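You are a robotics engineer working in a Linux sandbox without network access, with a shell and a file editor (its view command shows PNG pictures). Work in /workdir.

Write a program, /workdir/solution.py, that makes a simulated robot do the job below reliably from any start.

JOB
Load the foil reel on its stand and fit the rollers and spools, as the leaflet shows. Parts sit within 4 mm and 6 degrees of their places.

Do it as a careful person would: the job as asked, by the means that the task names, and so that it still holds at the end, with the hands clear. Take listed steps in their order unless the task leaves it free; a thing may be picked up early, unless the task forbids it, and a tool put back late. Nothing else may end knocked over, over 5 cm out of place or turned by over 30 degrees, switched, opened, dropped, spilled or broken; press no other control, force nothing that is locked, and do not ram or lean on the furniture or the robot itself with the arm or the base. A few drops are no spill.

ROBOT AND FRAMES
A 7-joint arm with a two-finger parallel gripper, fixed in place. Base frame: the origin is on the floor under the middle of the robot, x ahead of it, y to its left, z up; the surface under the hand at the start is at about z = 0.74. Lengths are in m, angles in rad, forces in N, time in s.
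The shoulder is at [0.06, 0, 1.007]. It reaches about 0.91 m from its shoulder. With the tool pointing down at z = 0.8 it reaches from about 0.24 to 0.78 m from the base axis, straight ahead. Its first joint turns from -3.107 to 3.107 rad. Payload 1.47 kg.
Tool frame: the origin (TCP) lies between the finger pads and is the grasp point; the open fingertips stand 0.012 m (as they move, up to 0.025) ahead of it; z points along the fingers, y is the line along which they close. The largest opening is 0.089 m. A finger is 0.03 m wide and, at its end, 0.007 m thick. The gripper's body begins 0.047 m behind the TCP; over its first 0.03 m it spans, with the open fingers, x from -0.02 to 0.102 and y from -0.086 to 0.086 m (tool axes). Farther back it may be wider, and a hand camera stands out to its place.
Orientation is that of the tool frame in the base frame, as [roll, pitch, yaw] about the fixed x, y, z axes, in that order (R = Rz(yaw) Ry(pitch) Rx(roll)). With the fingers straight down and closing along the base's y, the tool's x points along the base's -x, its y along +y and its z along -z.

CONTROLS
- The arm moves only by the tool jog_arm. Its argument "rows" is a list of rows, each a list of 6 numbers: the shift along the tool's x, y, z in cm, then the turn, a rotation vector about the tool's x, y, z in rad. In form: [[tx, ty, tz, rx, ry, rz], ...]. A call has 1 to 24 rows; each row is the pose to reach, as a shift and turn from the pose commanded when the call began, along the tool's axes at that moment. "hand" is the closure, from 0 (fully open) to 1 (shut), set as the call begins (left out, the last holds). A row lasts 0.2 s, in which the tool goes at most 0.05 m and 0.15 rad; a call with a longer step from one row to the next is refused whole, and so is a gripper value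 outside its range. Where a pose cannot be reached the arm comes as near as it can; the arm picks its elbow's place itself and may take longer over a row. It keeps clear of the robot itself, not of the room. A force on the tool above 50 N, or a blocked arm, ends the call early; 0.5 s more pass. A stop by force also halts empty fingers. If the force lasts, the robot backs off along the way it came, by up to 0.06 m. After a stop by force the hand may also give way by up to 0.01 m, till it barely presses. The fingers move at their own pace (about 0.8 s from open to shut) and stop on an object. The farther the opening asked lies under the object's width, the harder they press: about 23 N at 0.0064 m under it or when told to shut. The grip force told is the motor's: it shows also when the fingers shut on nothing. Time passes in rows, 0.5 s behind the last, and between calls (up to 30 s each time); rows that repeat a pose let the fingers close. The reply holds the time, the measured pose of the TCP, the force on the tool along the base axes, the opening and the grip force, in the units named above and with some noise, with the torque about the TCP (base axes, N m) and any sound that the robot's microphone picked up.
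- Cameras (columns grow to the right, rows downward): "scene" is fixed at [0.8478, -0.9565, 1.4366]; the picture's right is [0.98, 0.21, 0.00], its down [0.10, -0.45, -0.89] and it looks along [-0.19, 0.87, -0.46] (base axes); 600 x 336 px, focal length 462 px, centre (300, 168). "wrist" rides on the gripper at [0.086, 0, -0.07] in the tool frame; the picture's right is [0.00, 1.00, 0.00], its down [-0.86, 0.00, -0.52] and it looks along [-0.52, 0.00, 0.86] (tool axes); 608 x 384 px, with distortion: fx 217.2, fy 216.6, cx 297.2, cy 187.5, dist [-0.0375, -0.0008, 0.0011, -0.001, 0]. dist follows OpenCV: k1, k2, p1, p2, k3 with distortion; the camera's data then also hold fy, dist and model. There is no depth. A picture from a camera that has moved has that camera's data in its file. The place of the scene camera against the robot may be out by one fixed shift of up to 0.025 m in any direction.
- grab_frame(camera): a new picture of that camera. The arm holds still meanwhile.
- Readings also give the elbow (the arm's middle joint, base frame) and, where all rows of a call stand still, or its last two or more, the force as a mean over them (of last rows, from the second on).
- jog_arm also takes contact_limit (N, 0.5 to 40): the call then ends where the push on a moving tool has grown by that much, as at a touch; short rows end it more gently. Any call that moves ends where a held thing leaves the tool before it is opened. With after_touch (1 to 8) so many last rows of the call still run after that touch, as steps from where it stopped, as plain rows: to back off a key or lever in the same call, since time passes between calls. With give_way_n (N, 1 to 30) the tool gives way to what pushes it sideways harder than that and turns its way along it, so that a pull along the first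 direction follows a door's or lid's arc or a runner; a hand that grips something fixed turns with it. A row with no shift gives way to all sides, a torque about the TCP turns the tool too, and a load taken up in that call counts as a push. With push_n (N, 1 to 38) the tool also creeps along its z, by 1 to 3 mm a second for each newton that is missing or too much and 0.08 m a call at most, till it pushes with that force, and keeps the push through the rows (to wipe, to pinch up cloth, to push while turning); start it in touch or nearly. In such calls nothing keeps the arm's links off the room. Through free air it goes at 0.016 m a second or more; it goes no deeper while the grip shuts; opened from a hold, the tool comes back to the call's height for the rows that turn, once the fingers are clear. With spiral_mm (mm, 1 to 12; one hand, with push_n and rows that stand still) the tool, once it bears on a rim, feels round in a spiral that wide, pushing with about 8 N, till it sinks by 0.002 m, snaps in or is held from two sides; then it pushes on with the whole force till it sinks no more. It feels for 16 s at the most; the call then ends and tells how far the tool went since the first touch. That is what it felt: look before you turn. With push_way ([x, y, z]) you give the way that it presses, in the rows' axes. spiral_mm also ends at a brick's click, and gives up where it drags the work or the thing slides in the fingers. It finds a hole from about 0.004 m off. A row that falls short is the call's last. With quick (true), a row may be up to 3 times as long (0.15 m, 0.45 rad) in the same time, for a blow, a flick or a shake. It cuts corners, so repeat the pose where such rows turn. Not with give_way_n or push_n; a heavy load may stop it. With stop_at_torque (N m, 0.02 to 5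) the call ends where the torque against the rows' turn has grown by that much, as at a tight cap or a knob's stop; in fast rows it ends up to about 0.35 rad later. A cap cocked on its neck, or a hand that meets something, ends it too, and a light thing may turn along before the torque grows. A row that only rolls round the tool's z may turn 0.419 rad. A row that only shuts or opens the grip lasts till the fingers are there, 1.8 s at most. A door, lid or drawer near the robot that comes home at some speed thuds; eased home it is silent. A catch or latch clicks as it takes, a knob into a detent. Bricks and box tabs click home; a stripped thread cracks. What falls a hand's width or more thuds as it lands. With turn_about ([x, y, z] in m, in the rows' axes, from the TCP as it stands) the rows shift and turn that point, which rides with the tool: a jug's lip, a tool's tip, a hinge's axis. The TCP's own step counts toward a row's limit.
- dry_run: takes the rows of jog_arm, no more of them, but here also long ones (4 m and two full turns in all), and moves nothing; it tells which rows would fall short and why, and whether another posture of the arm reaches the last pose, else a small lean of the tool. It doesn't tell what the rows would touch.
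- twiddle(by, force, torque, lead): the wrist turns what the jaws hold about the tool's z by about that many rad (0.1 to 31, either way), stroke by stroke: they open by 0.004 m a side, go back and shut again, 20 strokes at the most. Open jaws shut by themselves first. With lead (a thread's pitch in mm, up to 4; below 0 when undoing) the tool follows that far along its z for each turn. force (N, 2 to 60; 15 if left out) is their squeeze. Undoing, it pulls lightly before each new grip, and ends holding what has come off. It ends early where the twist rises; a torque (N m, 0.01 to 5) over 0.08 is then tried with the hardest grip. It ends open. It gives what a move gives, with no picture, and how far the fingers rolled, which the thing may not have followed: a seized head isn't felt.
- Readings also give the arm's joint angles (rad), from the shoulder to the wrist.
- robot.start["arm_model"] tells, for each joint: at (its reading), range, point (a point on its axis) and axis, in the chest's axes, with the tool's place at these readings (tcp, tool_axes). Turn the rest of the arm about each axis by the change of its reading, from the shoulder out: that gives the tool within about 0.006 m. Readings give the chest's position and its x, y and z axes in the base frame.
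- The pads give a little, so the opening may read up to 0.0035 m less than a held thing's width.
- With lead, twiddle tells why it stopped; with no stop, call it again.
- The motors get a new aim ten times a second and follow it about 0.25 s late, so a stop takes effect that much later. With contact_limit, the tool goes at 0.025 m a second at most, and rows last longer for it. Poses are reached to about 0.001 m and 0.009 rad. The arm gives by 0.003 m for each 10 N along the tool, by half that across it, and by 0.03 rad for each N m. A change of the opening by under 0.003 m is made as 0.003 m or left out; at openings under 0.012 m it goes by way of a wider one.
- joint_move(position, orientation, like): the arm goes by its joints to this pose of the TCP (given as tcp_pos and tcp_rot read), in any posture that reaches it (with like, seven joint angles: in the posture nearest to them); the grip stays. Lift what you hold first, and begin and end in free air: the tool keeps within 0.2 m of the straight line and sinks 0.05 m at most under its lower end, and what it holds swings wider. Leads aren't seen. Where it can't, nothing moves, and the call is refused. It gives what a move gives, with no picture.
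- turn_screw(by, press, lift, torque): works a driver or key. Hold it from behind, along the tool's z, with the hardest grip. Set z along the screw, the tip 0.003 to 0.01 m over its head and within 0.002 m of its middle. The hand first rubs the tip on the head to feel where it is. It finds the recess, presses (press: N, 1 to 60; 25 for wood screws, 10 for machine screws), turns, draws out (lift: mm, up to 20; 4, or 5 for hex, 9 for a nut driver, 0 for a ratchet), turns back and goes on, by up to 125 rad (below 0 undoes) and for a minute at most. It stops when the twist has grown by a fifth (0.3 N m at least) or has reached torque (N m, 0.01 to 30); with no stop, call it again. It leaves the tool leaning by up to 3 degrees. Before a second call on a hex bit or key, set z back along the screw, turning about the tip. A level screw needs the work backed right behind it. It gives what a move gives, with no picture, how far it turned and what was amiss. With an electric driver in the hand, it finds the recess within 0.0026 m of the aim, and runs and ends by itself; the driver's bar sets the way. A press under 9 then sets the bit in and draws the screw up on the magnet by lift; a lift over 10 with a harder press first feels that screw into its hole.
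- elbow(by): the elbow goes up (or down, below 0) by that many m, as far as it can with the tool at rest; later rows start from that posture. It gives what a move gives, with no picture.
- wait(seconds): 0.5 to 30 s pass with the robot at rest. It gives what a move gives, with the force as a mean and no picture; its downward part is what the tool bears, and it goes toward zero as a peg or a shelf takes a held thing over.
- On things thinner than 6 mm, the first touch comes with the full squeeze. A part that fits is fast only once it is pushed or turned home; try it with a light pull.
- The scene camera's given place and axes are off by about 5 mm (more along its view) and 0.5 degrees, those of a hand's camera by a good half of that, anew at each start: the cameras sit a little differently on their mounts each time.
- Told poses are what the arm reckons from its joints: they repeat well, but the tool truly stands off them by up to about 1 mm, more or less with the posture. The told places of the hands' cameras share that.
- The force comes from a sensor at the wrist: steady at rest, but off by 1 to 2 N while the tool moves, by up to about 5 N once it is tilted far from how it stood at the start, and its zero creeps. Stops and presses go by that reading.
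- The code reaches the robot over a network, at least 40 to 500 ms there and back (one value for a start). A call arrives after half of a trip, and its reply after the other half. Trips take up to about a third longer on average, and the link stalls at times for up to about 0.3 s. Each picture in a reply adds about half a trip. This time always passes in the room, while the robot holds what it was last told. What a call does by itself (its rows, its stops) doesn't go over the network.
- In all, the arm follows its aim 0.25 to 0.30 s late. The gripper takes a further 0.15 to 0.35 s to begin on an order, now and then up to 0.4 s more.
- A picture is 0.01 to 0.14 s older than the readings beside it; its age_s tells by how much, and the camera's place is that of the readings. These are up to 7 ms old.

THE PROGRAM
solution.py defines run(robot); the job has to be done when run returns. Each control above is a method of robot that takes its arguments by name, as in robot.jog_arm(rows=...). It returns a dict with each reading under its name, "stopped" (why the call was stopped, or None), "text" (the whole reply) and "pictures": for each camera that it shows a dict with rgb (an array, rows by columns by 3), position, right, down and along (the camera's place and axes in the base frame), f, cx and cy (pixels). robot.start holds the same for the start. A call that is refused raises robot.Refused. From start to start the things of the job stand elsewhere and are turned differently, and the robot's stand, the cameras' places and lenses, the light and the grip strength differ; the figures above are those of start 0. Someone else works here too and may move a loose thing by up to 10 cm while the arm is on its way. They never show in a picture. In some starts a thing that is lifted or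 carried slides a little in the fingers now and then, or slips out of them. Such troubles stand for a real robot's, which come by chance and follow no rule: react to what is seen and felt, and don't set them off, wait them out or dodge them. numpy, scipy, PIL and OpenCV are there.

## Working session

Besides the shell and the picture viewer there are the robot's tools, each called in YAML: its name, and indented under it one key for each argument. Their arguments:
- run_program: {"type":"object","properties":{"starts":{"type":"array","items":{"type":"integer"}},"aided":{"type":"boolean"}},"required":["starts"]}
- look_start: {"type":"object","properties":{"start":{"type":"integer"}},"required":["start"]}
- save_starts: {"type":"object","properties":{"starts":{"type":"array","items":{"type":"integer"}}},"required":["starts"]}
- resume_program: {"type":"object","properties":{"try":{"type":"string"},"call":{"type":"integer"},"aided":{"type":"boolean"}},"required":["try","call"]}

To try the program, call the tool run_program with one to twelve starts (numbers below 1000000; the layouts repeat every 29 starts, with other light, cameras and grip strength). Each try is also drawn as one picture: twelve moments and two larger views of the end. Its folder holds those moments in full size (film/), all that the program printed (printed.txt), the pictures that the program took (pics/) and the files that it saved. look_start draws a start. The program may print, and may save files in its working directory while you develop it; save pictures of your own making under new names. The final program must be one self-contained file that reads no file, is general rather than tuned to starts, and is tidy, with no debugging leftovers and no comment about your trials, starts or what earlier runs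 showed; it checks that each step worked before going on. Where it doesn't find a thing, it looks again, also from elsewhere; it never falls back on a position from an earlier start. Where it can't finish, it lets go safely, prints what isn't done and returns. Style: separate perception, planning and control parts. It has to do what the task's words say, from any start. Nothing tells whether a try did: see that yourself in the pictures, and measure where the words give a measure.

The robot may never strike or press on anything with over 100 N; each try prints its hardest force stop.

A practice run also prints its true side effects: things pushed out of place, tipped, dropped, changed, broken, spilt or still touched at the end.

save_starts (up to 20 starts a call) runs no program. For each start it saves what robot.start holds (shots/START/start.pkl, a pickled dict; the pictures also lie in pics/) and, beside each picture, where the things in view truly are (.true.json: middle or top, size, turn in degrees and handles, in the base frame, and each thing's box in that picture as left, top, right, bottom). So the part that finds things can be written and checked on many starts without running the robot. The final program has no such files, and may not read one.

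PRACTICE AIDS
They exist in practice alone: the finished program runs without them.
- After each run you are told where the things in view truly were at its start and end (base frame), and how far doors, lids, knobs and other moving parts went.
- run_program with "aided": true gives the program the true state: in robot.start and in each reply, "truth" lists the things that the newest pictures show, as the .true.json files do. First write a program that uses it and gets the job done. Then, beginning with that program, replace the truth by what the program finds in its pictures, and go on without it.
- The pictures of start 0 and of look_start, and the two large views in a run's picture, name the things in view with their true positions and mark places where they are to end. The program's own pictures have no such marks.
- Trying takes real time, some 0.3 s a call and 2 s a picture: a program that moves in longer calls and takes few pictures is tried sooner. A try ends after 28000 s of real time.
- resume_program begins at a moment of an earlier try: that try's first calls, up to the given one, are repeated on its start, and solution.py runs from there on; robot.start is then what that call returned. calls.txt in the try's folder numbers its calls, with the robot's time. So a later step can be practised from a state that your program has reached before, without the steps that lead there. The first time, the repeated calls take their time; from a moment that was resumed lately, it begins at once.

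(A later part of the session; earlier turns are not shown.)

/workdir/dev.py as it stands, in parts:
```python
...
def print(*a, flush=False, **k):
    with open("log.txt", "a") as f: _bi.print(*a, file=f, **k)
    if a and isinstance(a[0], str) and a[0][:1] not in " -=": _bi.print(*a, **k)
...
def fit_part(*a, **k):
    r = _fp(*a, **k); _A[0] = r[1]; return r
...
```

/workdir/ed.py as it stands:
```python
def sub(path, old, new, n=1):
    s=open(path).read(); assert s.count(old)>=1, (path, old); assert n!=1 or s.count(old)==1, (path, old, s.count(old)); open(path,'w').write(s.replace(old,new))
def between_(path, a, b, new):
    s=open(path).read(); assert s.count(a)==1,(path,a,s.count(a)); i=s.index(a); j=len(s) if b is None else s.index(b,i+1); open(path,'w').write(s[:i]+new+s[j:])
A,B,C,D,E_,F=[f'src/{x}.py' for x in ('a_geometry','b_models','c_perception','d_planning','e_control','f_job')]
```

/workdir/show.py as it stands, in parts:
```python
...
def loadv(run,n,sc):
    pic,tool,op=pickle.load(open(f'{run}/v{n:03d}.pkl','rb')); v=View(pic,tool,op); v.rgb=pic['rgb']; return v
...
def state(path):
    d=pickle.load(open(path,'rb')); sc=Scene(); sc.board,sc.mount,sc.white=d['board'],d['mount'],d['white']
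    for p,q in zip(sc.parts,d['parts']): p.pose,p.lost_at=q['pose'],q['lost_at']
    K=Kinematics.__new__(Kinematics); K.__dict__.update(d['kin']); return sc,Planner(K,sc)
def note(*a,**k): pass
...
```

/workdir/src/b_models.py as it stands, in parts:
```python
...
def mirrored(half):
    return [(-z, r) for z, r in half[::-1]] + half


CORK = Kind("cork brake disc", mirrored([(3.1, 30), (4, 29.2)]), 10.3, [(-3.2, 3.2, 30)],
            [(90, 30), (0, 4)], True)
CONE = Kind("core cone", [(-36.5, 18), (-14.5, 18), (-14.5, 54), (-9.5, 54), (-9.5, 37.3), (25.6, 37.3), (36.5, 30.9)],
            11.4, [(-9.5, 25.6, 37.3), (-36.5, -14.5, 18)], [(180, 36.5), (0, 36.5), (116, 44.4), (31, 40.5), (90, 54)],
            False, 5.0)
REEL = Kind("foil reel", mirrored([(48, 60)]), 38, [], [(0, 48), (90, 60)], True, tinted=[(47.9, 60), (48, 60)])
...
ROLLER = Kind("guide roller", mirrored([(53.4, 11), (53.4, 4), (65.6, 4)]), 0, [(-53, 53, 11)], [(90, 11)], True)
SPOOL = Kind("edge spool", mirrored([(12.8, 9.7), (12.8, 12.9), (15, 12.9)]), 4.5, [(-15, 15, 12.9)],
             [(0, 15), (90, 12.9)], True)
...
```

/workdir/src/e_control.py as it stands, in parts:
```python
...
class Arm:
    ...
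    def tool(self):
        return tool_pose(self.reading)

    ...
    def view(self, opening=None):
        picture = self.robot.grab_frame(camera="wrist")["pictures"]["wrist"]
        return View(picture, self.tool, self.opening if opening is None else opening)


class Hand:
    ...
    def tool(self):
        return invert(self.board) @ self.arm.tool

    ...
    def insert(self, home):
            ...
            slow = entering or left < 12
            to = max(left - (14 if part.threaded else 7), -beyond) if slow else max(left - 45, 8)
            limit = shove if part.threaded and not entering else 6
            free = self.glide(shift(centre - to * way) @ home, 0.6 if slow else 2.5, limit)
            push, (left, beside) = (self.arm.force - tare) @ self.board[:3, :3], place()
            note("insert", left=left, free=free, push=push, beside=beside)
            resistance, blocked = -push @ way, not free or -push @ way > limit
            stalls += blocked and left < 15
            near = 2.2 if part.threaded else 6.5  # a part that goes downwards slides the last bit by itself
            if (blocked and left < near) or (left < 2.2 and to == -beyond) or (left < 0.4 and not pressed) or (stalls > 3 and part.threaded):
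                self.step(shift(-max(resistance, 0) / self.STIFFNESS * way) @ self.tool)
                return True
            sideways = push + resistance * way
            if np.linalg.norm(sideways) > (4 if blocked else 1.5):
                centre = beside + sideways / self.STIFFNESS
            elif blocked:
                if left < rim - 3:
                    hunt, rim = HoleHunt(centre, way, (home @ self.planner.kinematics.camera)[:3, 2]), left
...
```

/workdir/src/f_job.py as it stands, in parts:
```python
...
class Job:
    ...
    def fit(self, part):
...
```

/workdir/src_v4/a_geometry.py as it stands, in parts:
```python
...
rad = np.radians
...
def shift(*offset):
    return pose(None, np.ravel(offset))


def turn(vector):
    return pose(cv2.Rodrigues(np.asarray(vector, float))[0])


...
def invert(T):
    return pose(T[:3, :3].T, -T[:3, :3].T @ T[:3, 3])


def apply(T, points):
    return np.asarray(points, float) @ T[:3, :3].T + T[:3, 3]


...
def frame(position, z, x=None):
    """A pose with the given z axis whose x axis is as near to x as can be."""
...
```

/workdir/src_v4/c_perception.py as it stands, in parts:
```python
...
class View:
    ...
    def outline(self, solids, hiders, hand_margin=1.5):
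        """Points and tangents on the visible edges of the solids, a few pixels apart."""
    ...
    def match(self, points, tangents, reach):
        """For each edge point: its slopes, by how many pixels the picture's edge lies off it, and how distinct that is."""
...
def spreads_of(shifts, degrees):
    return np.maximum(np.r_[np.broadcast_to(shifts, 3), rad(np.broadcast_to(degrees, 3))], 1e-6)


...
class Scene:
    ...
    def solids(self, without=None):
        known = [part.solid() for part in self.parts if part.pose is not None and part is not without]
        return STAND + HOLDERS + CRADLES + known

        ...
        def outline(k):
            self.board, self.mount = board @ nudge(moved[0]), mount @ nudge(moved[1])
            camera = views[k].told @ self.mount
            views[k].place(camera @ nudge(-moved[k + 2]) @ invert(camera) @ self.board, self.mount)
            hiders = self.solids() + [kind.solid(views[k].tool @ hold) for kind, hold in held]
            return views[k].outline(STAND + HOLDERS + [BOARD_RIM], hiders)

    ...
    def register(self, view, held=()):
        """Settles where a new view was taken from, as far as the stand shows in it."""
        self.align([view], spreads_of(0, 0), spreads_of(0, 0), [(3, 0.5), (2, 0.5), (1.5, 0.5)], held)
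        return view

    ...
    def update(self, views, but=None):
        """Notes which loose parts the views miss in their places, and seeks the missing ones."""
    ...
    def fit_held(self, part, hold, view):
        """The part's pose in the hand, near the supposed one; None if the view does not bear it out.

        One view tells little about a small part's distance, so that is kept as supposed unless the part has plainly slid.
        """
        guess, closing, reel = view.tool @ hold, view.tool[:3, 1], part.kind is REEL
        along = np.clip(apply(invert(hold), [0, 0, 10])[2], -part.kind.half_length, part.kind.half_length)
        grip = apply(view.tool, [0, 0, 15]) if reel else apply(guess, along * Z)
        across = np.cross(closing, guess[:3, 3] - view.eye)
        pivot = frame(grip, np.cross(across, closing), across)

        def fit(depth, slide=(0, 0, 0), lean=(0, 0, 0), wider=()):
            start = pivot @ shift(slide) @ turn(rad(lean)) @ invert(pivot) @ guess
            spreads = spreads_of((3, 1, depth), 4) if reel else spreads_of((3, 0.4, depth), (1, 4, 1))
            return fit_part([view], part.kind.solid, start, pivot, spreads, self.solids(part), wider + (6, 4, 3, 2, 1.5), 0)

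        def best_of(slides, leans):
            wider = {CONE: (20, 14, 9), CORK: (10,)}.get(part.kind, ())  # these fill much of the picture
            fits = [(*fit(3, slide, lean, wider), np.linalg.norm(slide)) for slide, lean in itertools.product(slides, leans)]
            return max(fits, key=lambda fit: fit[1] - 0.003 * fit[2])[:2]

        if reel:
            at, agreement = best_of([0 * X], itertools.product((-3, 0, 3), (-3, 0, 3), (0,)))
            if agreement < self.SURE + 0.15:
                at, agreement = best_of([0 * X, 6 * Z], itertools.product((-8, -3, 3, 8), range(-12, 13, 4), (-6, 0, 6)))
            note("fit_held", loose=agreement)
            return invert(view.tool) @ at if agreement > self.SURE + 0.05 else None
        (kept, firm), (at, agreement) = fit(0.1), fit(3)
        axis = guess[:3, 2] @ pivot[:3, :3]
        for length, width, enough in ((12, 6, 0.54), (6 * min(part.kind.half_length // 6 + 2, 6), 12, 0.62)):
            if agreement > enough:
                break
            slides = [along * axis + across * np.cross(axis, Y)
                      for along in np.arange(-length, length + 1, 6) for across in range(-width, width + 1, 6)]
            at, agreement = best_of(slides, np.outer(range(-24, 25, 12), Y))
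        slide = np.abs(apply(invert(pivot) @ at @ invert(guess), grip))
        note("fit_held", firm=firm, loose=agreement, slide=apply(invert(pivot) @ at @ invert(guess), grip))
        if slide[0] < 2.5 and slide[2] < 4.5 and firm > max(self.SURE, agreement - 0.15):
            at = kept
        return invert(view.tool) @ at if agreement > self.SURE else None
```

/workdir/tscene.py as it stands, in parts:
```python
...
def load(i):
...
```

View /workdir/v/a.png

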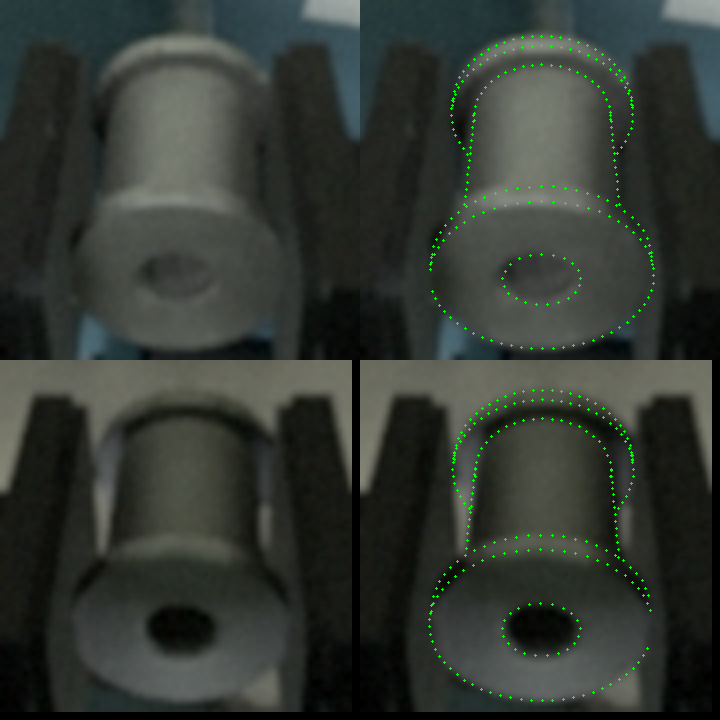

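```bash
cd /workdir; cat > t18.py <<'E'
import sys,glob,re,numpy as np,pickle
for run in sorted(glob.glob('runs/019*')+glob.glob('runs/020*')+glob.glob('runs/025*')):
    t=open(run+'/log.txt').read()
    w=pickle.load(open(run+'/cal.pkl','rb'))[2]
    ch=[float(x) for x in re.findall(r'check .*agree=(\S+)',t)]; he=[float(x) for x in re.findall(r'loose=(\S+)',t)]
    pic=pickle.load(open(run+'/v003.pkl','rb'))[0]['rgb'].astype(float)
    import cv2
    g=pic[...,1]; noise=np.median(np.abs(g-cv2.medianBlur(g.astype(np.float32),3)))
    hp=np.abs(cv2.Laplacian(g,cv2.CV_64F)); 
    print(run[5:],np.exp(w[2]).round(),'noise',np.median(hp).round(1),'sharp',np.percentile(hp,99.5).round(),'check',np.median(ch),np.percentile(ch,10).round(2),'held',np.median(he).round(2),min(he))
E
python t18.py;  grep -v "register\|STOP" runs/025_start156/log.txt | awk '/foil reel/ && /^-- /{f=1} /core cone/ && /^-- /{f=0} f' | cut -c1-200 | head -70
```

```text
019_start111 130.0 noise 3.0 sharp 96.0 check 0.74 0.65 held 0.7 0.64
019_start114 124.0 noise 4.0 sharp 56.0 check 0.71 0.64 held 0.69 0.58
019_start115 126.0 noise 5.0 sharp 45.0 check 0.68 0.6 held 0.62 0.53
019_start97 151.0 noise 3.0 sharp 33.0 check 0.63 0.26 held 0.68 0.52
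020_start122 123.0 noise 3.0 sharp 36.0 check 0.68 0.56 held 0.66 0.54
020_start125 158.0 noise 3.0 sharp 38.0 check 0.7 0.62 held 0.66 0.53
020_start126 150.0 noise 3.0 sharp 32.0 check 0.66 0.53 held 0.69 0.61
020_start128 128.0 noise 3.0 sharp 70.0 check 0.72 0.55 held 0.75 0.63
020_start129 148.0 noise 3.0 sharp 86.0 check 0.73 0.55 held 0.68 0.55
020_start138 117.0 noise 5.0 sharp 30.0 check 0.63 0.36 held 0.75 0.37
025_start146 135.0 noise 5.0 sharp 49.0 check 0.725 0.63 held 0.66 0.56
025_start148 131.0 noise 4.0 sharp 46.0 check 0.72 0.64 held 0.67 0.57
025_start150 129.0 noise 3.0 sharp 90.0 check 0.75 0.65 held 0.74 0.62
025_start152 156.0 noise 3.0 sharp 46.0 check 0.72 0.58 held 0.68 0.55
025_start153 122.0 noise 6.0 sharp 54.0 check 0.73 0.61 held 0.74 0.58
025_start156 123.0 noise 3.0 sharp 36.0 check 0.67 0.58 held 0.61 0.42
025_start159 140.0 noise 5.0 sharp 79.0 check 0.745 0.63 held 0.71 0.6
025_start160 136.0 noise 2.0 sharp 69.0 check 0.74 0.61 held 0.72 0.54
025_start161 129.0 noise 5.0 sharp 59.0 check 0.72 0.65 held 0.7 0.58
025_start162 151.0 noise 3.0 sharp 60.0 check 0.715 0.62 held 0.71 0.55
025_start163 133.0 noise 3.0 sharp 92.0 check 0.76 0.69 held 0.68 0.57
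025_start164 170.0 noise 4.0 sharp 92.0 check 0.78 0.68 held 0.74 0.61
-- call 97 t=288: foil reel
  view 18 t=298
    check guide roller at=[-329.52  -54.33   11.52    1.      0.      0.  ] d=[ 0.76 -0.11  0.69] agree=0.74
    check foil reel at=[-344.93   67.57   60.27    1.      0.      0.  ] d=[ 0.53  0.04 -0.02] agree=0.75
== foil reel 0.5s G0.2 w26.1 [ 28.03 -57.62  37.88  -0.68   0.27  -0.68] take z[-0.68  0.73  0.06] x[-0.68 -0.66  0.31] c1.2 leave z[-0.68  0.73  0.06] x[-0.68 -0.66  0.31] c2.5
    opening 42.1 -> 42.0 F=0.1
foil reel: the arm was stopped on its way.
-- call 107 t=314: foil reel
  view 19 t=324
    check foil reel at=None d=None agree=0.31
    search foil reel at=None t=1.01
  view 20 t=329
  view 21 t=334
    check guide roller at=[-330.25  -54.36   10.59    1.      0.      0.  ] d=[ 0.03 -0.14 -0.24] agree=0.65
    check guide roller at=[-329.97 -119.73   10.43    1.     -0.     -0.  ] d=[ 0.03 -0.42 -0.05] agree=0.68
    search foil reel at=[-296.51   67.85   60.     -1.      0.      0.  ] t=1.65
  view 22 t=339
    swing [ 1.11  0.07  0.    2.08 -0.15  0.69  0.59] [ 0.99  0.07  0.13  2.08 -0.16  0.69  0.6 ] [-0.01 -0.13 -0.47  0.14 -0.09  0.18]
  view 23 t=346
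    check guide roller at=[-330.74  -54.45    9.97    1.      0.      0.  ] d=[-0.46 -0.23 -0.86] agree=0.69
    check guide roller at=[-330.85 -119.97    9.53    1.      0.      0.  ] d=[-0.85 -0.66 -0.95] agree=0.62
    settle at=[-296.81   67.55   60.     -1.      0.      0.  ] merit=0.68
    check foil reel at=[-296.84   67.57   59.95   -1.      0.      0.  ] d=[-0.03  0.02 -0.05] agree=0.68
== foil reel 0.4s G1.1 w25.8 [ 32.37 -57.28  35.3   -0.74   0.25  -0.62] take z[-0.62  0.78  0.03] x[-0.74 -0.6   0.3 ] c1.2 leave z[-0.62  0.77  0.16] x[-0.74 -0.64  0.19] c2.1
    opening 41.8 -> 42.0 F=0.2
    route found=False floor=135.0 t=0.19
    route found=False floor=-12.0 t=0.15
foil reel: there is no free way there.
-- call 123 t=349: foil reel
    swing [1.06 0.08 0.   2.05 0.02 0.72 2.29] [ 1.18  0.09 -0.13  2.05  0.04  0.72  2.28] [ 0.32  0.12  0.3   0.17  0.11 -0.11]
  view 24 t=356
    swing [ 1.17  0.05  0.    2.12 -0.33  0.65 -1.12] [ 1.05  0.05  0.13  2.12 -0.34  0.66 -1.11] [-0.06 -0.07 -0.21  0.01 -0.23 -0.05]
  view 25 t=363
    check guide roller at=[-330.56  -54.32   10.52    1.      0.      0.  ] d=[-0.28 -0.09 -0.31] agree=0.73
    check guide roller at=[-330.66 -119.7    10.09    1.      0.      0.  ] d=[-0.66 -0.39 -0.39] agree=0.65
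    settle at=[-296.69   67.55   60.      1.     -0.     -0.  ] merit=0.69
    check foil reel at=[-296.68   67.51   60.14    1.     -0.      0.  ] d=[ 0.   -0.04  0.14] agree=0.69
== foil reel 0.4s G1.1 w25.8 [ 32.37 -57.28  35.3   -0.74   0.25  -0.62] take z[-0.62  0.78  0.03] x[-0.74 -0.6   0.3 ] c2.7 leave z[-0.62  0.77  0.16] x[-0.74 -0.64  0.19] c2.1
    opening 41.8 -> 42.0 F=0.1
    route found=False floor=135.0 t=0.24
    route found=False floor=-12.0 t=0.24
foil reel: there is no free way there.
-- call 130 t=366: foil reel
  view 26 t=373
    swing [ 1.1   0.07  0.01  2.08 -0.15  0.69  0.6 ] [ 0.97  0.07  0.15  2.08 -0.16  0.7   0.61] [ 0.25  0.69 -0.01  0.03 -0.22 -0.01]
  view 27 t=380
    check guide roller at=[-330.8   -54.43   10.17    1.      0.      0.01] d=[-0.52 -0.21 -0.66] agree=0.69
    check guide roller at=[-330.82 -120.01    9.34    1.     -0.     -0.  ] d=[-0.83 -0.7  -1.13] agree=0.64
    settle at=[-296.77   67.56   60.      1.     -0.      0.  ] merit=0.68
    check foil reel at=[-296.77   67.58   59.98    1.     -0.      0.  ] d=[ 0.01  0.02 -0.02] agree=0.68
== foil reel 0.3s G1.1 w25.8 [ 32.37 -57.28  35.3   -0.74   0.25  -0.62] take z[-0.62  0.75 -0.24] x[-0.74 -0.46  0.49] c2.9 leave z[-0.62  0.77  0.16] x[-0.74 -0.64  0.19] c2.1
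    opening 41.8 -> 42.0 F=0.1
  view 28 t=398
    check foil reel at=[-296.97   67.29   60.32    1.     -0.     -0.  ] d=[-0.21 -0.29  0.35] agree=0.82
    check foil reel at=[-296.92   67.31   60.31    1.     -0.      0.  ] d=[ 0.05  0.02 -0.02] agree=0.72
    opening 0.0 -> 24.0 F=27.9
    gripped opening=24.0 force=[-0.2 -0.8  0.7] q=[0.66 0.45 0.1  2.2  2.25 0.94 2.45]
    trace True 18 [0.46 0.57 0.   1.82 2.39 1.19 2.29] [ 0.79 -0.9   1.11 -0.02  0.3   0.4 ] zmax 257.0
    trace True 13 [ 0.28  0.59 -0.13  1.86  2.2   1.4   2.35] [ 0.25  0.62 -0.48 -0.32 -0.13 -0.31] zmax 257.0
    trace True 14 [ 0.07  0.63 -0.26  1.89  1.98  1.64  2.43] [-0.57  0.51 -0.52  0.24 -0.14  0.19] zmax 239.0
  view 29 t=431
    fit_held loose=0.74
    held d=[ 0.51 -0.11  1.39 -0.72 -0.27  0.75] agree=0.4 t=0.36
  view 30 t=441
    fit_held loose=0.61
    held d=[ 0.78 -0.1  -1.17  0.01 -0.04 -0.02] agree=0.39 t=0.4
  view 31 t=443
    fit_held loose=0.63
    held d=[-0.68 -0.06  0.96 -0.02  0.13  0.07] agree=0.35 t=0.37
    insert left=43.87 free=True push=[0.07 0.07 0.2 ] beside=[ 0.    0.18 -0.53]
```

```bash
cd /workdir; grep -n "STOP" runs/025_start156/log.txt | head -3; sed -n 98,112p runs/025_start156/calls.txt | cut -c1-250; cat runs/025_start156/printed.txt
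```

```text
111:    STOP stopped in row 17: the force on the tool changed by as much as was ask [-0.3, -1.5, 2.2]
370:    STOP stopped in row 7: the force on the tool changed by as much as was aske [-0.1, -0.3, -0.1]
372:    STOP stopped in row 8: the force on the tool changed by as much as was aske [0.5, -3.1, -0.4]
98 291.2 s jog_arm
99 294.6 s joint_move
100 298.0 s joint_move
101 298.4 s grab_frame
102 301.4 s jog_arm
103 303.9 s jog_arm
104 306.3 s joint_move
105 308.7 s joint_move
106 312.9 s jog_arm
107 314.2 s wait
108 318.9 s jog_arm
109 321.2 s joint_move
110 323.6 s joint_move
111 323.9 s grab_frame
112 327.9 s joint_move
foil reel: the arm was stopped on its way.
foil reel: there is no free way there.
foil reel: there is no free way there.
edge spool: it does not show in the hand as it should.
All parts are in their places.
```

```bash
cd /workdir; export OMP_NUM_THREADS=1 OPENBLAS_NUM_THREADS=1; cat > e1.py <<'E'
from ed import *
between_(C,'        def fit(depth, slide=(0, 0, 0)',None,'''        def fit(depth, slide=(0, 0, 0), lean=(0, 0, 0), wider=()):
            start = pivot @ shift(slide) @ turn(rad(lean)) @ invert(pivot) @ guess
            spreads = spreads_of((3, 1, depth), 4) if reel else spreads_of((3, 0.4, depth), (1, 4, 1))
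            at, agreement = fit_part([view], part.kind.solid, start, pivot, spreads, hiders, wider + (6, 4, 3, 2, 1.5), 0)
            merit = agreement - 0.003 * np.linalg.norm(slide)
            if part.kind is SPOOL:  # its rings are easily taken for one another, but then fewer of them are accounted for
                solid = part.kind.solid(at)
                merit *= len(view.outline([solid], hiders + [solid], 0)[0])
            return merit, at, agreement

        def best_of(slides, leans, depth=3, wider=()):
            fits = [fit(depth, slide, lean, wider) for slide, lean in itertools.product(slides, leans)]
            return max(fits, key=lambda fit: fit[0])[1:]

        if reel:
            at, agreement = best_of([0 * X], itertools.product((-3, 0, 3), (-3, 0, 3), (0,)))
            if agreement < self.SURE + 0.15:
                at, agreement = best_of([0 * X, 6 * Z], itertools.product((-8, -3, 3, 8), range(-12, 13, 4), (-6, 0, 6)))
            note("fit_held", loose=agreement)
            return invert(view.tool) @ at if agreement > self.SURE + 0.05 else None
        leans = np.outer(range(-8, 9, 4) if part.kind is SPOOL else [0], Y)
        (kept, firm), (at, agreement) = (best_of([0 * X], leans, depth) for depth in (0.1, 3))
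        axis, wider = guess[:3, 2] @ pivot[:3, :3], {CONE: (20, 14, 9), CORK: (10,)}.get(part.kind, ())
        for length, width, enough in ((12, 6, 0.54), (6 * min(part.kind.half_length // 6 + 2, 6), 12, 0.62)):
            if agreement > enough:
                break
            slides = [along * axis + across * np.cross(axis, Y)
                      for along in np.arange(-length, length + 1, 6) for across in range(-width, width + 1, 6)]
            at, agreement = best_of(slides, np.outer(range(-24, 25, 12), Y), wider=wider)
        slide = np.abs(apply(invert(pivot) @ at @ invert(guess), grip))
        note("fit_held", firm=firm, loose=agreement, slide=apply(invert(pivot) @ at @ invert(guess), grip))
        if slide[0] < 2.5 and slide[2] < 4.5 and firm > max(self.SURE - 0.1, agreement - 0.15):
            return invert(view.tool) @ kept
        return invert(view.tool) @ at if agreement > self.SURE else None
''')
sub(C,'''        guess, closing, reel = view.tool @ hold, view.tool[:3, 1], part.kind is REEL
''','''        guess, closing, reel, hiders = view.tool @ hold, view.tool[:3, 1], part.kind is REEL, self.solids(part)
''')
sub(B,'mirrored([(12.8, 9.7), (12.8, 12.9), (15, 12.9)]), 4.5,','mirrored([(12.8, 9.6), (12.8, 12.7), (15, 12.7)]), 4.4,')
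sub(E_,'''            near = 2.2 if part.threaded else 6.5  # a part that goes downwards slides the last bit by itself
''','''            near = 2.2 if part.threaded else 6.5  # a part that goes downwards slides the last bit by itself
''')
E
python e1.py; cat > t19.py <<'E'
from show import *
from show import _p
import glob,re,show,tscene
kind=sys.argv[1]; out=[]
def nt(what,**k): L.update(k)
tscene.note=nt; L={}
for run in sorted(glob.glob('runs/02*')):
    lines=open(run+'/log.txt').read().splitlines(); hold=None
    for l in lines:
        m=re.match(r'-- call (\d+) t=\d+: (.*)',l)
        if m: cur=m.group(2).split()[-1]; call=int(m.group(1)); hold=None
        m=re.match(r'== .*? G\S+ (?:w\S+ )?\[(.*?)\]',l)
        if m and cur==kind: a=list(map(float,m.group(1).split())); hold=frame(a[:3],a[3:])
        m=re.match(r'  view (\d+)',l)
        if m: n=int(m.group(1))
        if 'fit_held' in l and hold is not None:
            sc,P=state(f'{run}/state{call:03d}.pkl'); p=[q for q in sc.parts if q.kind.name.endswith(kind) and not q.seated][0]; p.pose=None
            v=loadv(run,n,sc); sc.register(v,[(p.kind,hold)]); t=time.time(); h=sc.fit_held(p,hold,v)
            print(run[5:],n,hold[:3,2],'None' if h is None else np.r_[h[:3,3]-hold[:3,3],np.degrees(np.cross(hold[:3,2],h[:3,2]))[1]],f"{L['firm']:.2f} {L['loose']:.2f}",L['slide'],f'{time.time()-t:.1f}s'); out.append(L['slide']); hold=None
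print(np.median(out,0),np.std(out,0))
E
python t19.py spool
```

```text
020_start122 98 [-0.  0. -1.] [-0.03  0.65 -0.02  0.16] 0.64 0.65 [-0.17  0.52  1.48] 0.2s
020_start122 103 [ 0.87  0.   -0.5 ] [-0.05 -0.08 -0.2  -2.4 ] 0.69 0.70 [ 0.24 -0.05  0.57] 0.2s
020_start125 51 [-0.  0. -1.] [-0.17  0.2  -0.09 -0.98] 0.55 0.55 [-0.11  0.18  0.41] 0.3s
020_start125 56 [-0.  0. -1.] [-0.56 -0.59 -0.54 -0.47] 0.59 0.59 [-0.6  -0.47  1.23] 0.3s
020_start129 71 [-0.5   0.   -0.87] [-0.25 -0.54 -0.11  1.31] 0.61 0.66 [-0.35 -0.62  0.95] 0.4s
020_start129 75 [-0.97  0.    0.26] [-0.88 -0.17 -0.94 -0.13] 0.55 0.59 [-1.09 -0.43  1.69] 0.2s
020_start129 85 [-0.  0. -1.] [-0.05 -0.   -0.07  0.27] 0.58 0.62 [-0.3  -0.22  1.87] 0.3s
021_start128 50 [-0.  0. -1.] [ 0.53 -0.15  0.62 -1.24] 0.62 0.62 [ 0.12 -0.15  2.71] 0.3s
021_start128 55 [ 0.26  0.   -0.97] [-0.11 -0.17 -0.18  0.9 ] 0.60 0.66 [-0.49  0.11  2.33] 0.3s
022_start126 61 [-0.  0. -1.] [-0.76 -0.23 -0.62 -1.44] 0.58 0.59 [-0.95 -0.23  0.94] 0.5s
022_start126 66 [-0.  0. -1.] [ 0.38 -0.45  0.36 -0.01] 0.57 0.59 [ 0.54 -0.4   1.  ] 0.3s
023_start126 52 [-0.  0. -1.] [-0.63  0.15 -0.45 -2.08] 0.61 0.61 [-0.95  0.15  0.92] 0.2s
023_start126 57 [-0.  0. -1.] [-0.37 -0.27 -0.32 -0.09] 0.52 0.52 [-0.68 -0.03  1.31] 8.0s
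024_start138 70 [-0.  0. -1.] [-0.59 -0.38 -0.41 -2.46] 0.57 0.58 [-0.59 -0.36  0.37] 0.2s
024_start138 75 [-0.  0. -1.] [-0.2   0.08 -0.08 -1.45] 0.55 0.57 [-0.04  0.14  0.98] 0.2s
025_start146 50 [-0.  0. -1.] [-0.56 -0.15 -0.53 -0.16] 0.57 0.57 [-0.8  -0.28 -0.12] 0.3s
025_start146 55 [ 0.87  0.   -0.5 ] [ 0.01 -0.19 -0.01 -0.43] 0.78 0.79 [ 0.05 -0.13  0.67] 0.2s
025_start148 46 [-0.  0. -1.] [-0.79  0.13 -0.63 -1.93] 0.63 0.63 [-0.84  0.1  -0.41] 0.4s
025_start148 51 [-0.  0. -1.] [-0.82  0.19 -0.68 -1.58] 0.60 0.60 [-0.98  0.19  0.25] 0.3s
025_start150 51 [-0.  0. -1.] [-0.48  0.32 -0.43 -0.23] 0.61 0.62 [-0.64  0.34  0.83] 0.2s
025_start150 61 [ 0.87  0.   -0.5 ] [-0.44 -0.07 -0.55 -1.67] 0.76 0.77 [-0.41  0.02  0.89] 0.2s
025_start152 47 [ 0.87  0.   -0.5 ] [-0.73  0.49 -0.81 -0.94] 0.77 0.79 [-0.92  0.45  0.72] 0.2s
025_start152 58 [-0.  0. -1.] [-0.81 -0.05 -0.66 -2.04] 0.60 0.61 [-0.84  0.06 -0.89] 0.2s
025_start153 51 [ 0.5   0.   -0.87] [1.34 0.42 1.35 1.47] 0.65 0.65 [1.69 0.21 0.59] 0.3s
025_start156 58 [ 0.5   0.   -0.87] [ 0.31 -0.46  0.23  1.81] 0.56 0.63 [ 0.2  -0.74  1.41] 0.2s
025_start156 64 [-0.  0. -1.] [-0.13 -0.41  0.05 -2.04] 0.42 0.44 [-0.2  -0.42  1.08] 8.7s
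025_start156 69 [-0.  0. -1.] [-0.28  0.75 -0.09 -2.19] 0.54 0.57 [-0.28  0.86  1.46] 0.3s
025_start159 49 [-0.  0. -1.] [-0.62 -0.36 -0.5  -1.77] 0.59 0.59 [-0.17 -0.5  -3.13] 0.3s
025_start159 54 [-0.97  0.   -0.26] [-0.01 -0.19  0.2   2.09] 0.60 0.61 [-0.06 -0.25  1.18] 0.2s
025_start159 58 [ 0.97  0.   -0.26] [-0.61 -0.43 -0.64  0.05] 0.58 0.62 [-0.82 -0.41  2.78] 0.2s
025_start160 70 [-0.  0. -1.] [ 0.17 -0.59  0.3  -1.25] 0.56 0.55 [ 0.52 -0.51  0.66] 0.3s
025_start160 75 [-0.  0. -1.] [-0.21 -0.64 -0.11 -1.22] 0.60 0.61 [-0.16 -0.62  0.58] 0.3s
025_start161 46 [ 0.26  0.   -0.97] [-0.17 -0.42 -0.02 -1.82] 0.56 0.60 [-0.28 -0.48  1.7 ] 0.3s
025_start161 51 [-0.  0. -1.] [ 0.13  0.07  0.24 -1.09] 0.63 0.64 [0.32 0.12 0.5 ] 0.3s
025_start162 54 [ 0.97  0.   -0.26] [-1.41  0.35 -1.79 -2.38] 0.56 0.63 [-1.4   0.19  3.11] 0.3s
025_start162 64 [ 0.26  0.   -0.97] [0.23 0.55 0.23 0.34] 0.64 0.65 [0.26 0.54 0.17] 0.2s
025_start163 47 [ 0.5   0.   -0.87] [-0.42 -0.69 -0.4  -0.51] 0.75 0.75 [-0.5  -0.61 -0.08] 0.2s
025_start163 52 [-0.  0. -1.] [-0.4   0.4  -0.27 -1.39] 0.65 0.65 [-0.41  0.45  0.15] 0.2s
025_start164 57 [ 0.87  0.   -0.5 ] [-0.27 -0.47 -0.38 -1.76] 0.69 0.78 [-0.17 -0.58  1.63] 0.2s
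025_start164 62 [-0.  0. -1.] [-0.92 -0.53 -0.73 -2.38] 0.57 0.59 [-1.11 -0.54  0.81] 0.3s
[-0.32 -0.14  0.91] [0.57 0.39 1.04]
```

```bash
cd /workdir; wc -l src/*.py; cat build.sh; cat ed.py; cat dev.py
```

```text
   245 src/a_geometry.py
   240 src/b_models.py
   561 src/c_perception.py
   654 src/d_planning.py
   363 src/e_control.py
   160 src/f_job.py
  2223 total
#!/bin/bash
cd /workdir; cat src/[a-f]_*.py > solution.py; for f in "$@"; do cat $f >> solution.py; done; python -m py_compile solution.py && wc -l solution.py
def sub(path, old, new, n=1):
    s=open(path).read(); assert s.count(old)>=1, (path, old); assert n!=1 or s.count(old)==1, (path, old, s.count(old)); open(path,'w').write(s.replace(old,new))
def between_(path, a, b, new):
    s=open(path).read(); assert s.count(a)==1,(path,a,s.count(a)); i=s.index(a); j=len(s) if b is None else s.index(b,i+1); open(path,'w').write(s[:i]+new+s[j:])
A,B,C,D,E_,F=[f'src/{x}.py' for x in ('a_geometry','b_models','c_perception','d_planning','e_control','f_job')]


# ---- development hooks (not part of the final program)
import pickle as _pk, time as _tm
np.set_printoptions(precision=2, suppress=True, linewidth=200)
_N = [0]
import builtins as _bi
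def print(*a, flush=False, **k):
    with open("log.txt", "a") as f: _bi.print(*a, file=f, **k)
    if a and isinstance(a[0], str) and a[0][:1] not in " -=": _bi.print(*a, **k)
def _six(T): return np.r_[T[:3, 3], np.degrees(turn_vector(T))]
def note(what, **kw):
    print("   ", what, *(f"{k}={_six(v) if getattr(v,'shape',0)==(4,4) else np.round(v,2) if isinstance(v,(float,np.ndarray)) else v}" for k, v in kw.items()), flush=True)
def _wrap(cls, name, after):
    old = getattr(cls, name)
    def new(self, *a, **k):
        t = _tm.process_time(); r = old(self, *a, **k); after(self, r, _tm.process_time() - t, *a, **k); return r
    setattr(cls, name, new)
def _view(self, opening=None):
    picture = self.robot.grab_frame(camera="wrist")["pictures"]["wrist"]
    _N[0] += 1; op = self.opening if opening is None else opening
    _pk.dump((picture, self.tool, op), open(f"v{_N[0]:03d}.pkl", "wb")); print(f"  view {_N[0]} t={self.reading['time']:.0f}")
    return View(picture, self.tool, op)
Arm.view = _view
def _stop(self, r, t, *a, **k):
    if self.reading["stopped"]: print("    STOP", self.reading["stopped"][:70], self.reading["ft_force"])
_wrap(Arm, "jog", _stop)
def _sw(self, r, t, goal, joints):
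    _stop(self, r, t)
    if np.abs(self.joints - joints).max() > 0.1 or np.abs(self.tool - goal).max() > 2.5: print("    swing", joints, self.joints, _six(invert(goal) @ self.tool))
_wrap(Arm, "swing", _sw)
_wrap(Arm, "trace", lambda s, r, t, poses: print("    trace", r, len(poses), s.joints, _six(invert(poses[-1]) @ s.tool), "zmax", poses[:, 2, 3].max().round() - 752))
_wrap(Arm, "set_opening", lambda s, r, t, o: print(f"    opening {o:.1f} -> {s.opening:.1f} F={s.reading['grasp_force']}"))
_wrap(Scene, "calibrate", lambda s, r, t, v: (note("calibrate", agree=r, mount=s.mount, board=s.board, white=s.white), _pk.dump((s.board, s.mount, s.white), open("cal.pkl", "wb"))))
_wrap(Scene, "register", lambda s, r, t, *a: note("register", d=invert(r.tool) @ invert(s.board) @ r.told_tool))
def _p(T): return None if T is None else np.r_[T[:3, 3], T[:3, 2]]
_wrap(Scene, "check", lambda s, r, t, part, g, *a: note("check " + part.kind.name, at=_p(r), d=None if r is None else r[:3, 3] - g[:3, 3], agree=_A[0]))
_wrap(Scene, "search", lambda s, r, t, part, *a: note("search " + part.kind.name, at=_p(r), t=t))
_wrap(Scene, "settle", lambda s, r, t, part, at, v: len(v) > 1 and _M[0] and note("settle", at=_p(r[0]), merit=r[1]))
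_M = [False]; _ms = Scene.measure
def _measure(s, *a):
    _M[0] = True; r = _ms(s, *a); _M[0] = False; return r
Scene.measure = _measure
_wrap(Scene, "fit_held", lambda s, r, t, part, hold, v: note("held", d=None if r is None else np.r_[r[:3, 3] - hold[:3, 3], np.degrees(np.cross(hold[:3, 2], r[:3, 2]))], agree=_A[0], t=t))
_A = [0.0]; _fp = fit_part
def fit_part(*a, **k):
    r = _fp(*a, **k); _A[0] = r[1]; return r
def _plan(s, r, t, part, *a):
    if a and not isinstance(a[0], list): return
    print(f"== {part.kind.name} {t:.1f}s", "NONE" if r is None else f"G{r[0].cost:.1f} w{r[0].width:.1f}{'M' if r[0].makeshift else ''} {_p(r[0].hold)} take z{r[1].tool[:3,2]} x{r[1].tool[:3,0]} c{r[1].cost:.1f} leave z{r[2].tool[:3,2]} x{r[2].tool[:3,0]} c{r[2].cost:.1f}", flush=True)
_wrap(Planner, "plan", _plan); _wrap(Planner, "relocation", _plan)
_wrap(Hand, "pick", lambda s, r, t, *a: note("gripped", opening=s.arm.opening, force=np.array(s.arm.reading["ft_force"]), q=s.arm.joints))
_wrap(Planner, "route", lambda s, r, t, a, b, load, room: (r is None or t > 2) and note("route", found=r is not None, floor=load.floor, t=t))
_wrap(Job, "confirm", lambda s, r, t, p: note("confirm", errors=None if p.pose is None else np.array(p.errors(p.pose)), seated=p.seated))
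_wrap(Job, "inspect", lambda s, r, t: [note("final " + p.kind.name, errors=None if p.pose is None else np.array(p.errors(p.pose))) for p in s.scene.parts])

class _Count:
    def __init__(self, robot, n=0): self._r, self.n, self.start, self.Refused = robot, n, robot.start, robot.Refused
    def __getattr__(self, name):
        f = getattr(self._r, name)
        def call(**k):
            self.n += 1
            try: return f(**k)
            except self.Refused as e: print("    REFUSED", name, str(e)[:200], np.round(k.get("like", 0), 2)); raise
        return call
def _dump(job):
    s = job.scene
    _pk.dump(dict(board=s.board, mount=s.mount, white=s.white, now=job.hand.board, kin=job.planner.kinematics.__dict__, n=job.robot.n, views=_N[0],
                  parts=[{k: v for k, v in p.__dict__.items() if k != "kind"} for p in s.parts]), open(f"state{job.robot.n:03d}.pkl", "wb"))
def _restore(robot, path):
    d = _pk.load(open(path, "rb")); old = Kinematics.__init__
    Kinematics.__init__ = lambda self, start: self.__dict__.update(d["kin"])
    job = Job(_Count(robot, d["n"])); Kinematics.__init__ = old; s = job.scene
    s.board, s.mount, s.white, job.hand.board, _N[0] = d["board"], d["mount"], d["white"], d["now"], d["views"]
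    for p, q in zip(s.parts, d["parts"]): p.__dict__.update({k: q[k] for k in q if k in ("pose", "lost_at")})
    _pk.dump((s.board, s.mount, s.white), open("cal.pkl", "wb"))
    job.survey = lambda: None
    return job
_fit = Job.attempt
_T = {}
class _Abort(Exception): pass
def _fit2(self, part):
    _T.setdefault(id(part), self.hand.arm.reading['time'])
    if self.hand.arm.reading['time'] - _T[id(part)] > 450: raise _Abort
    print(f"-- call {self.robot.n} t={self.hand.arm.reading['time']:.0f}: {part.kind.name}", flush=True); _dump(self); return _fit(self, part)
Job.attempt = _fit2
def _job(robot):
    if robot.start["time"] > 1: return _restore(robot, open("/workdir/resume.txt").read().strip())
    return Job(_Count(robot))
def run(robot):
    try: _job(robot).run()
    except _Abort: print("DEV ABORT")
```

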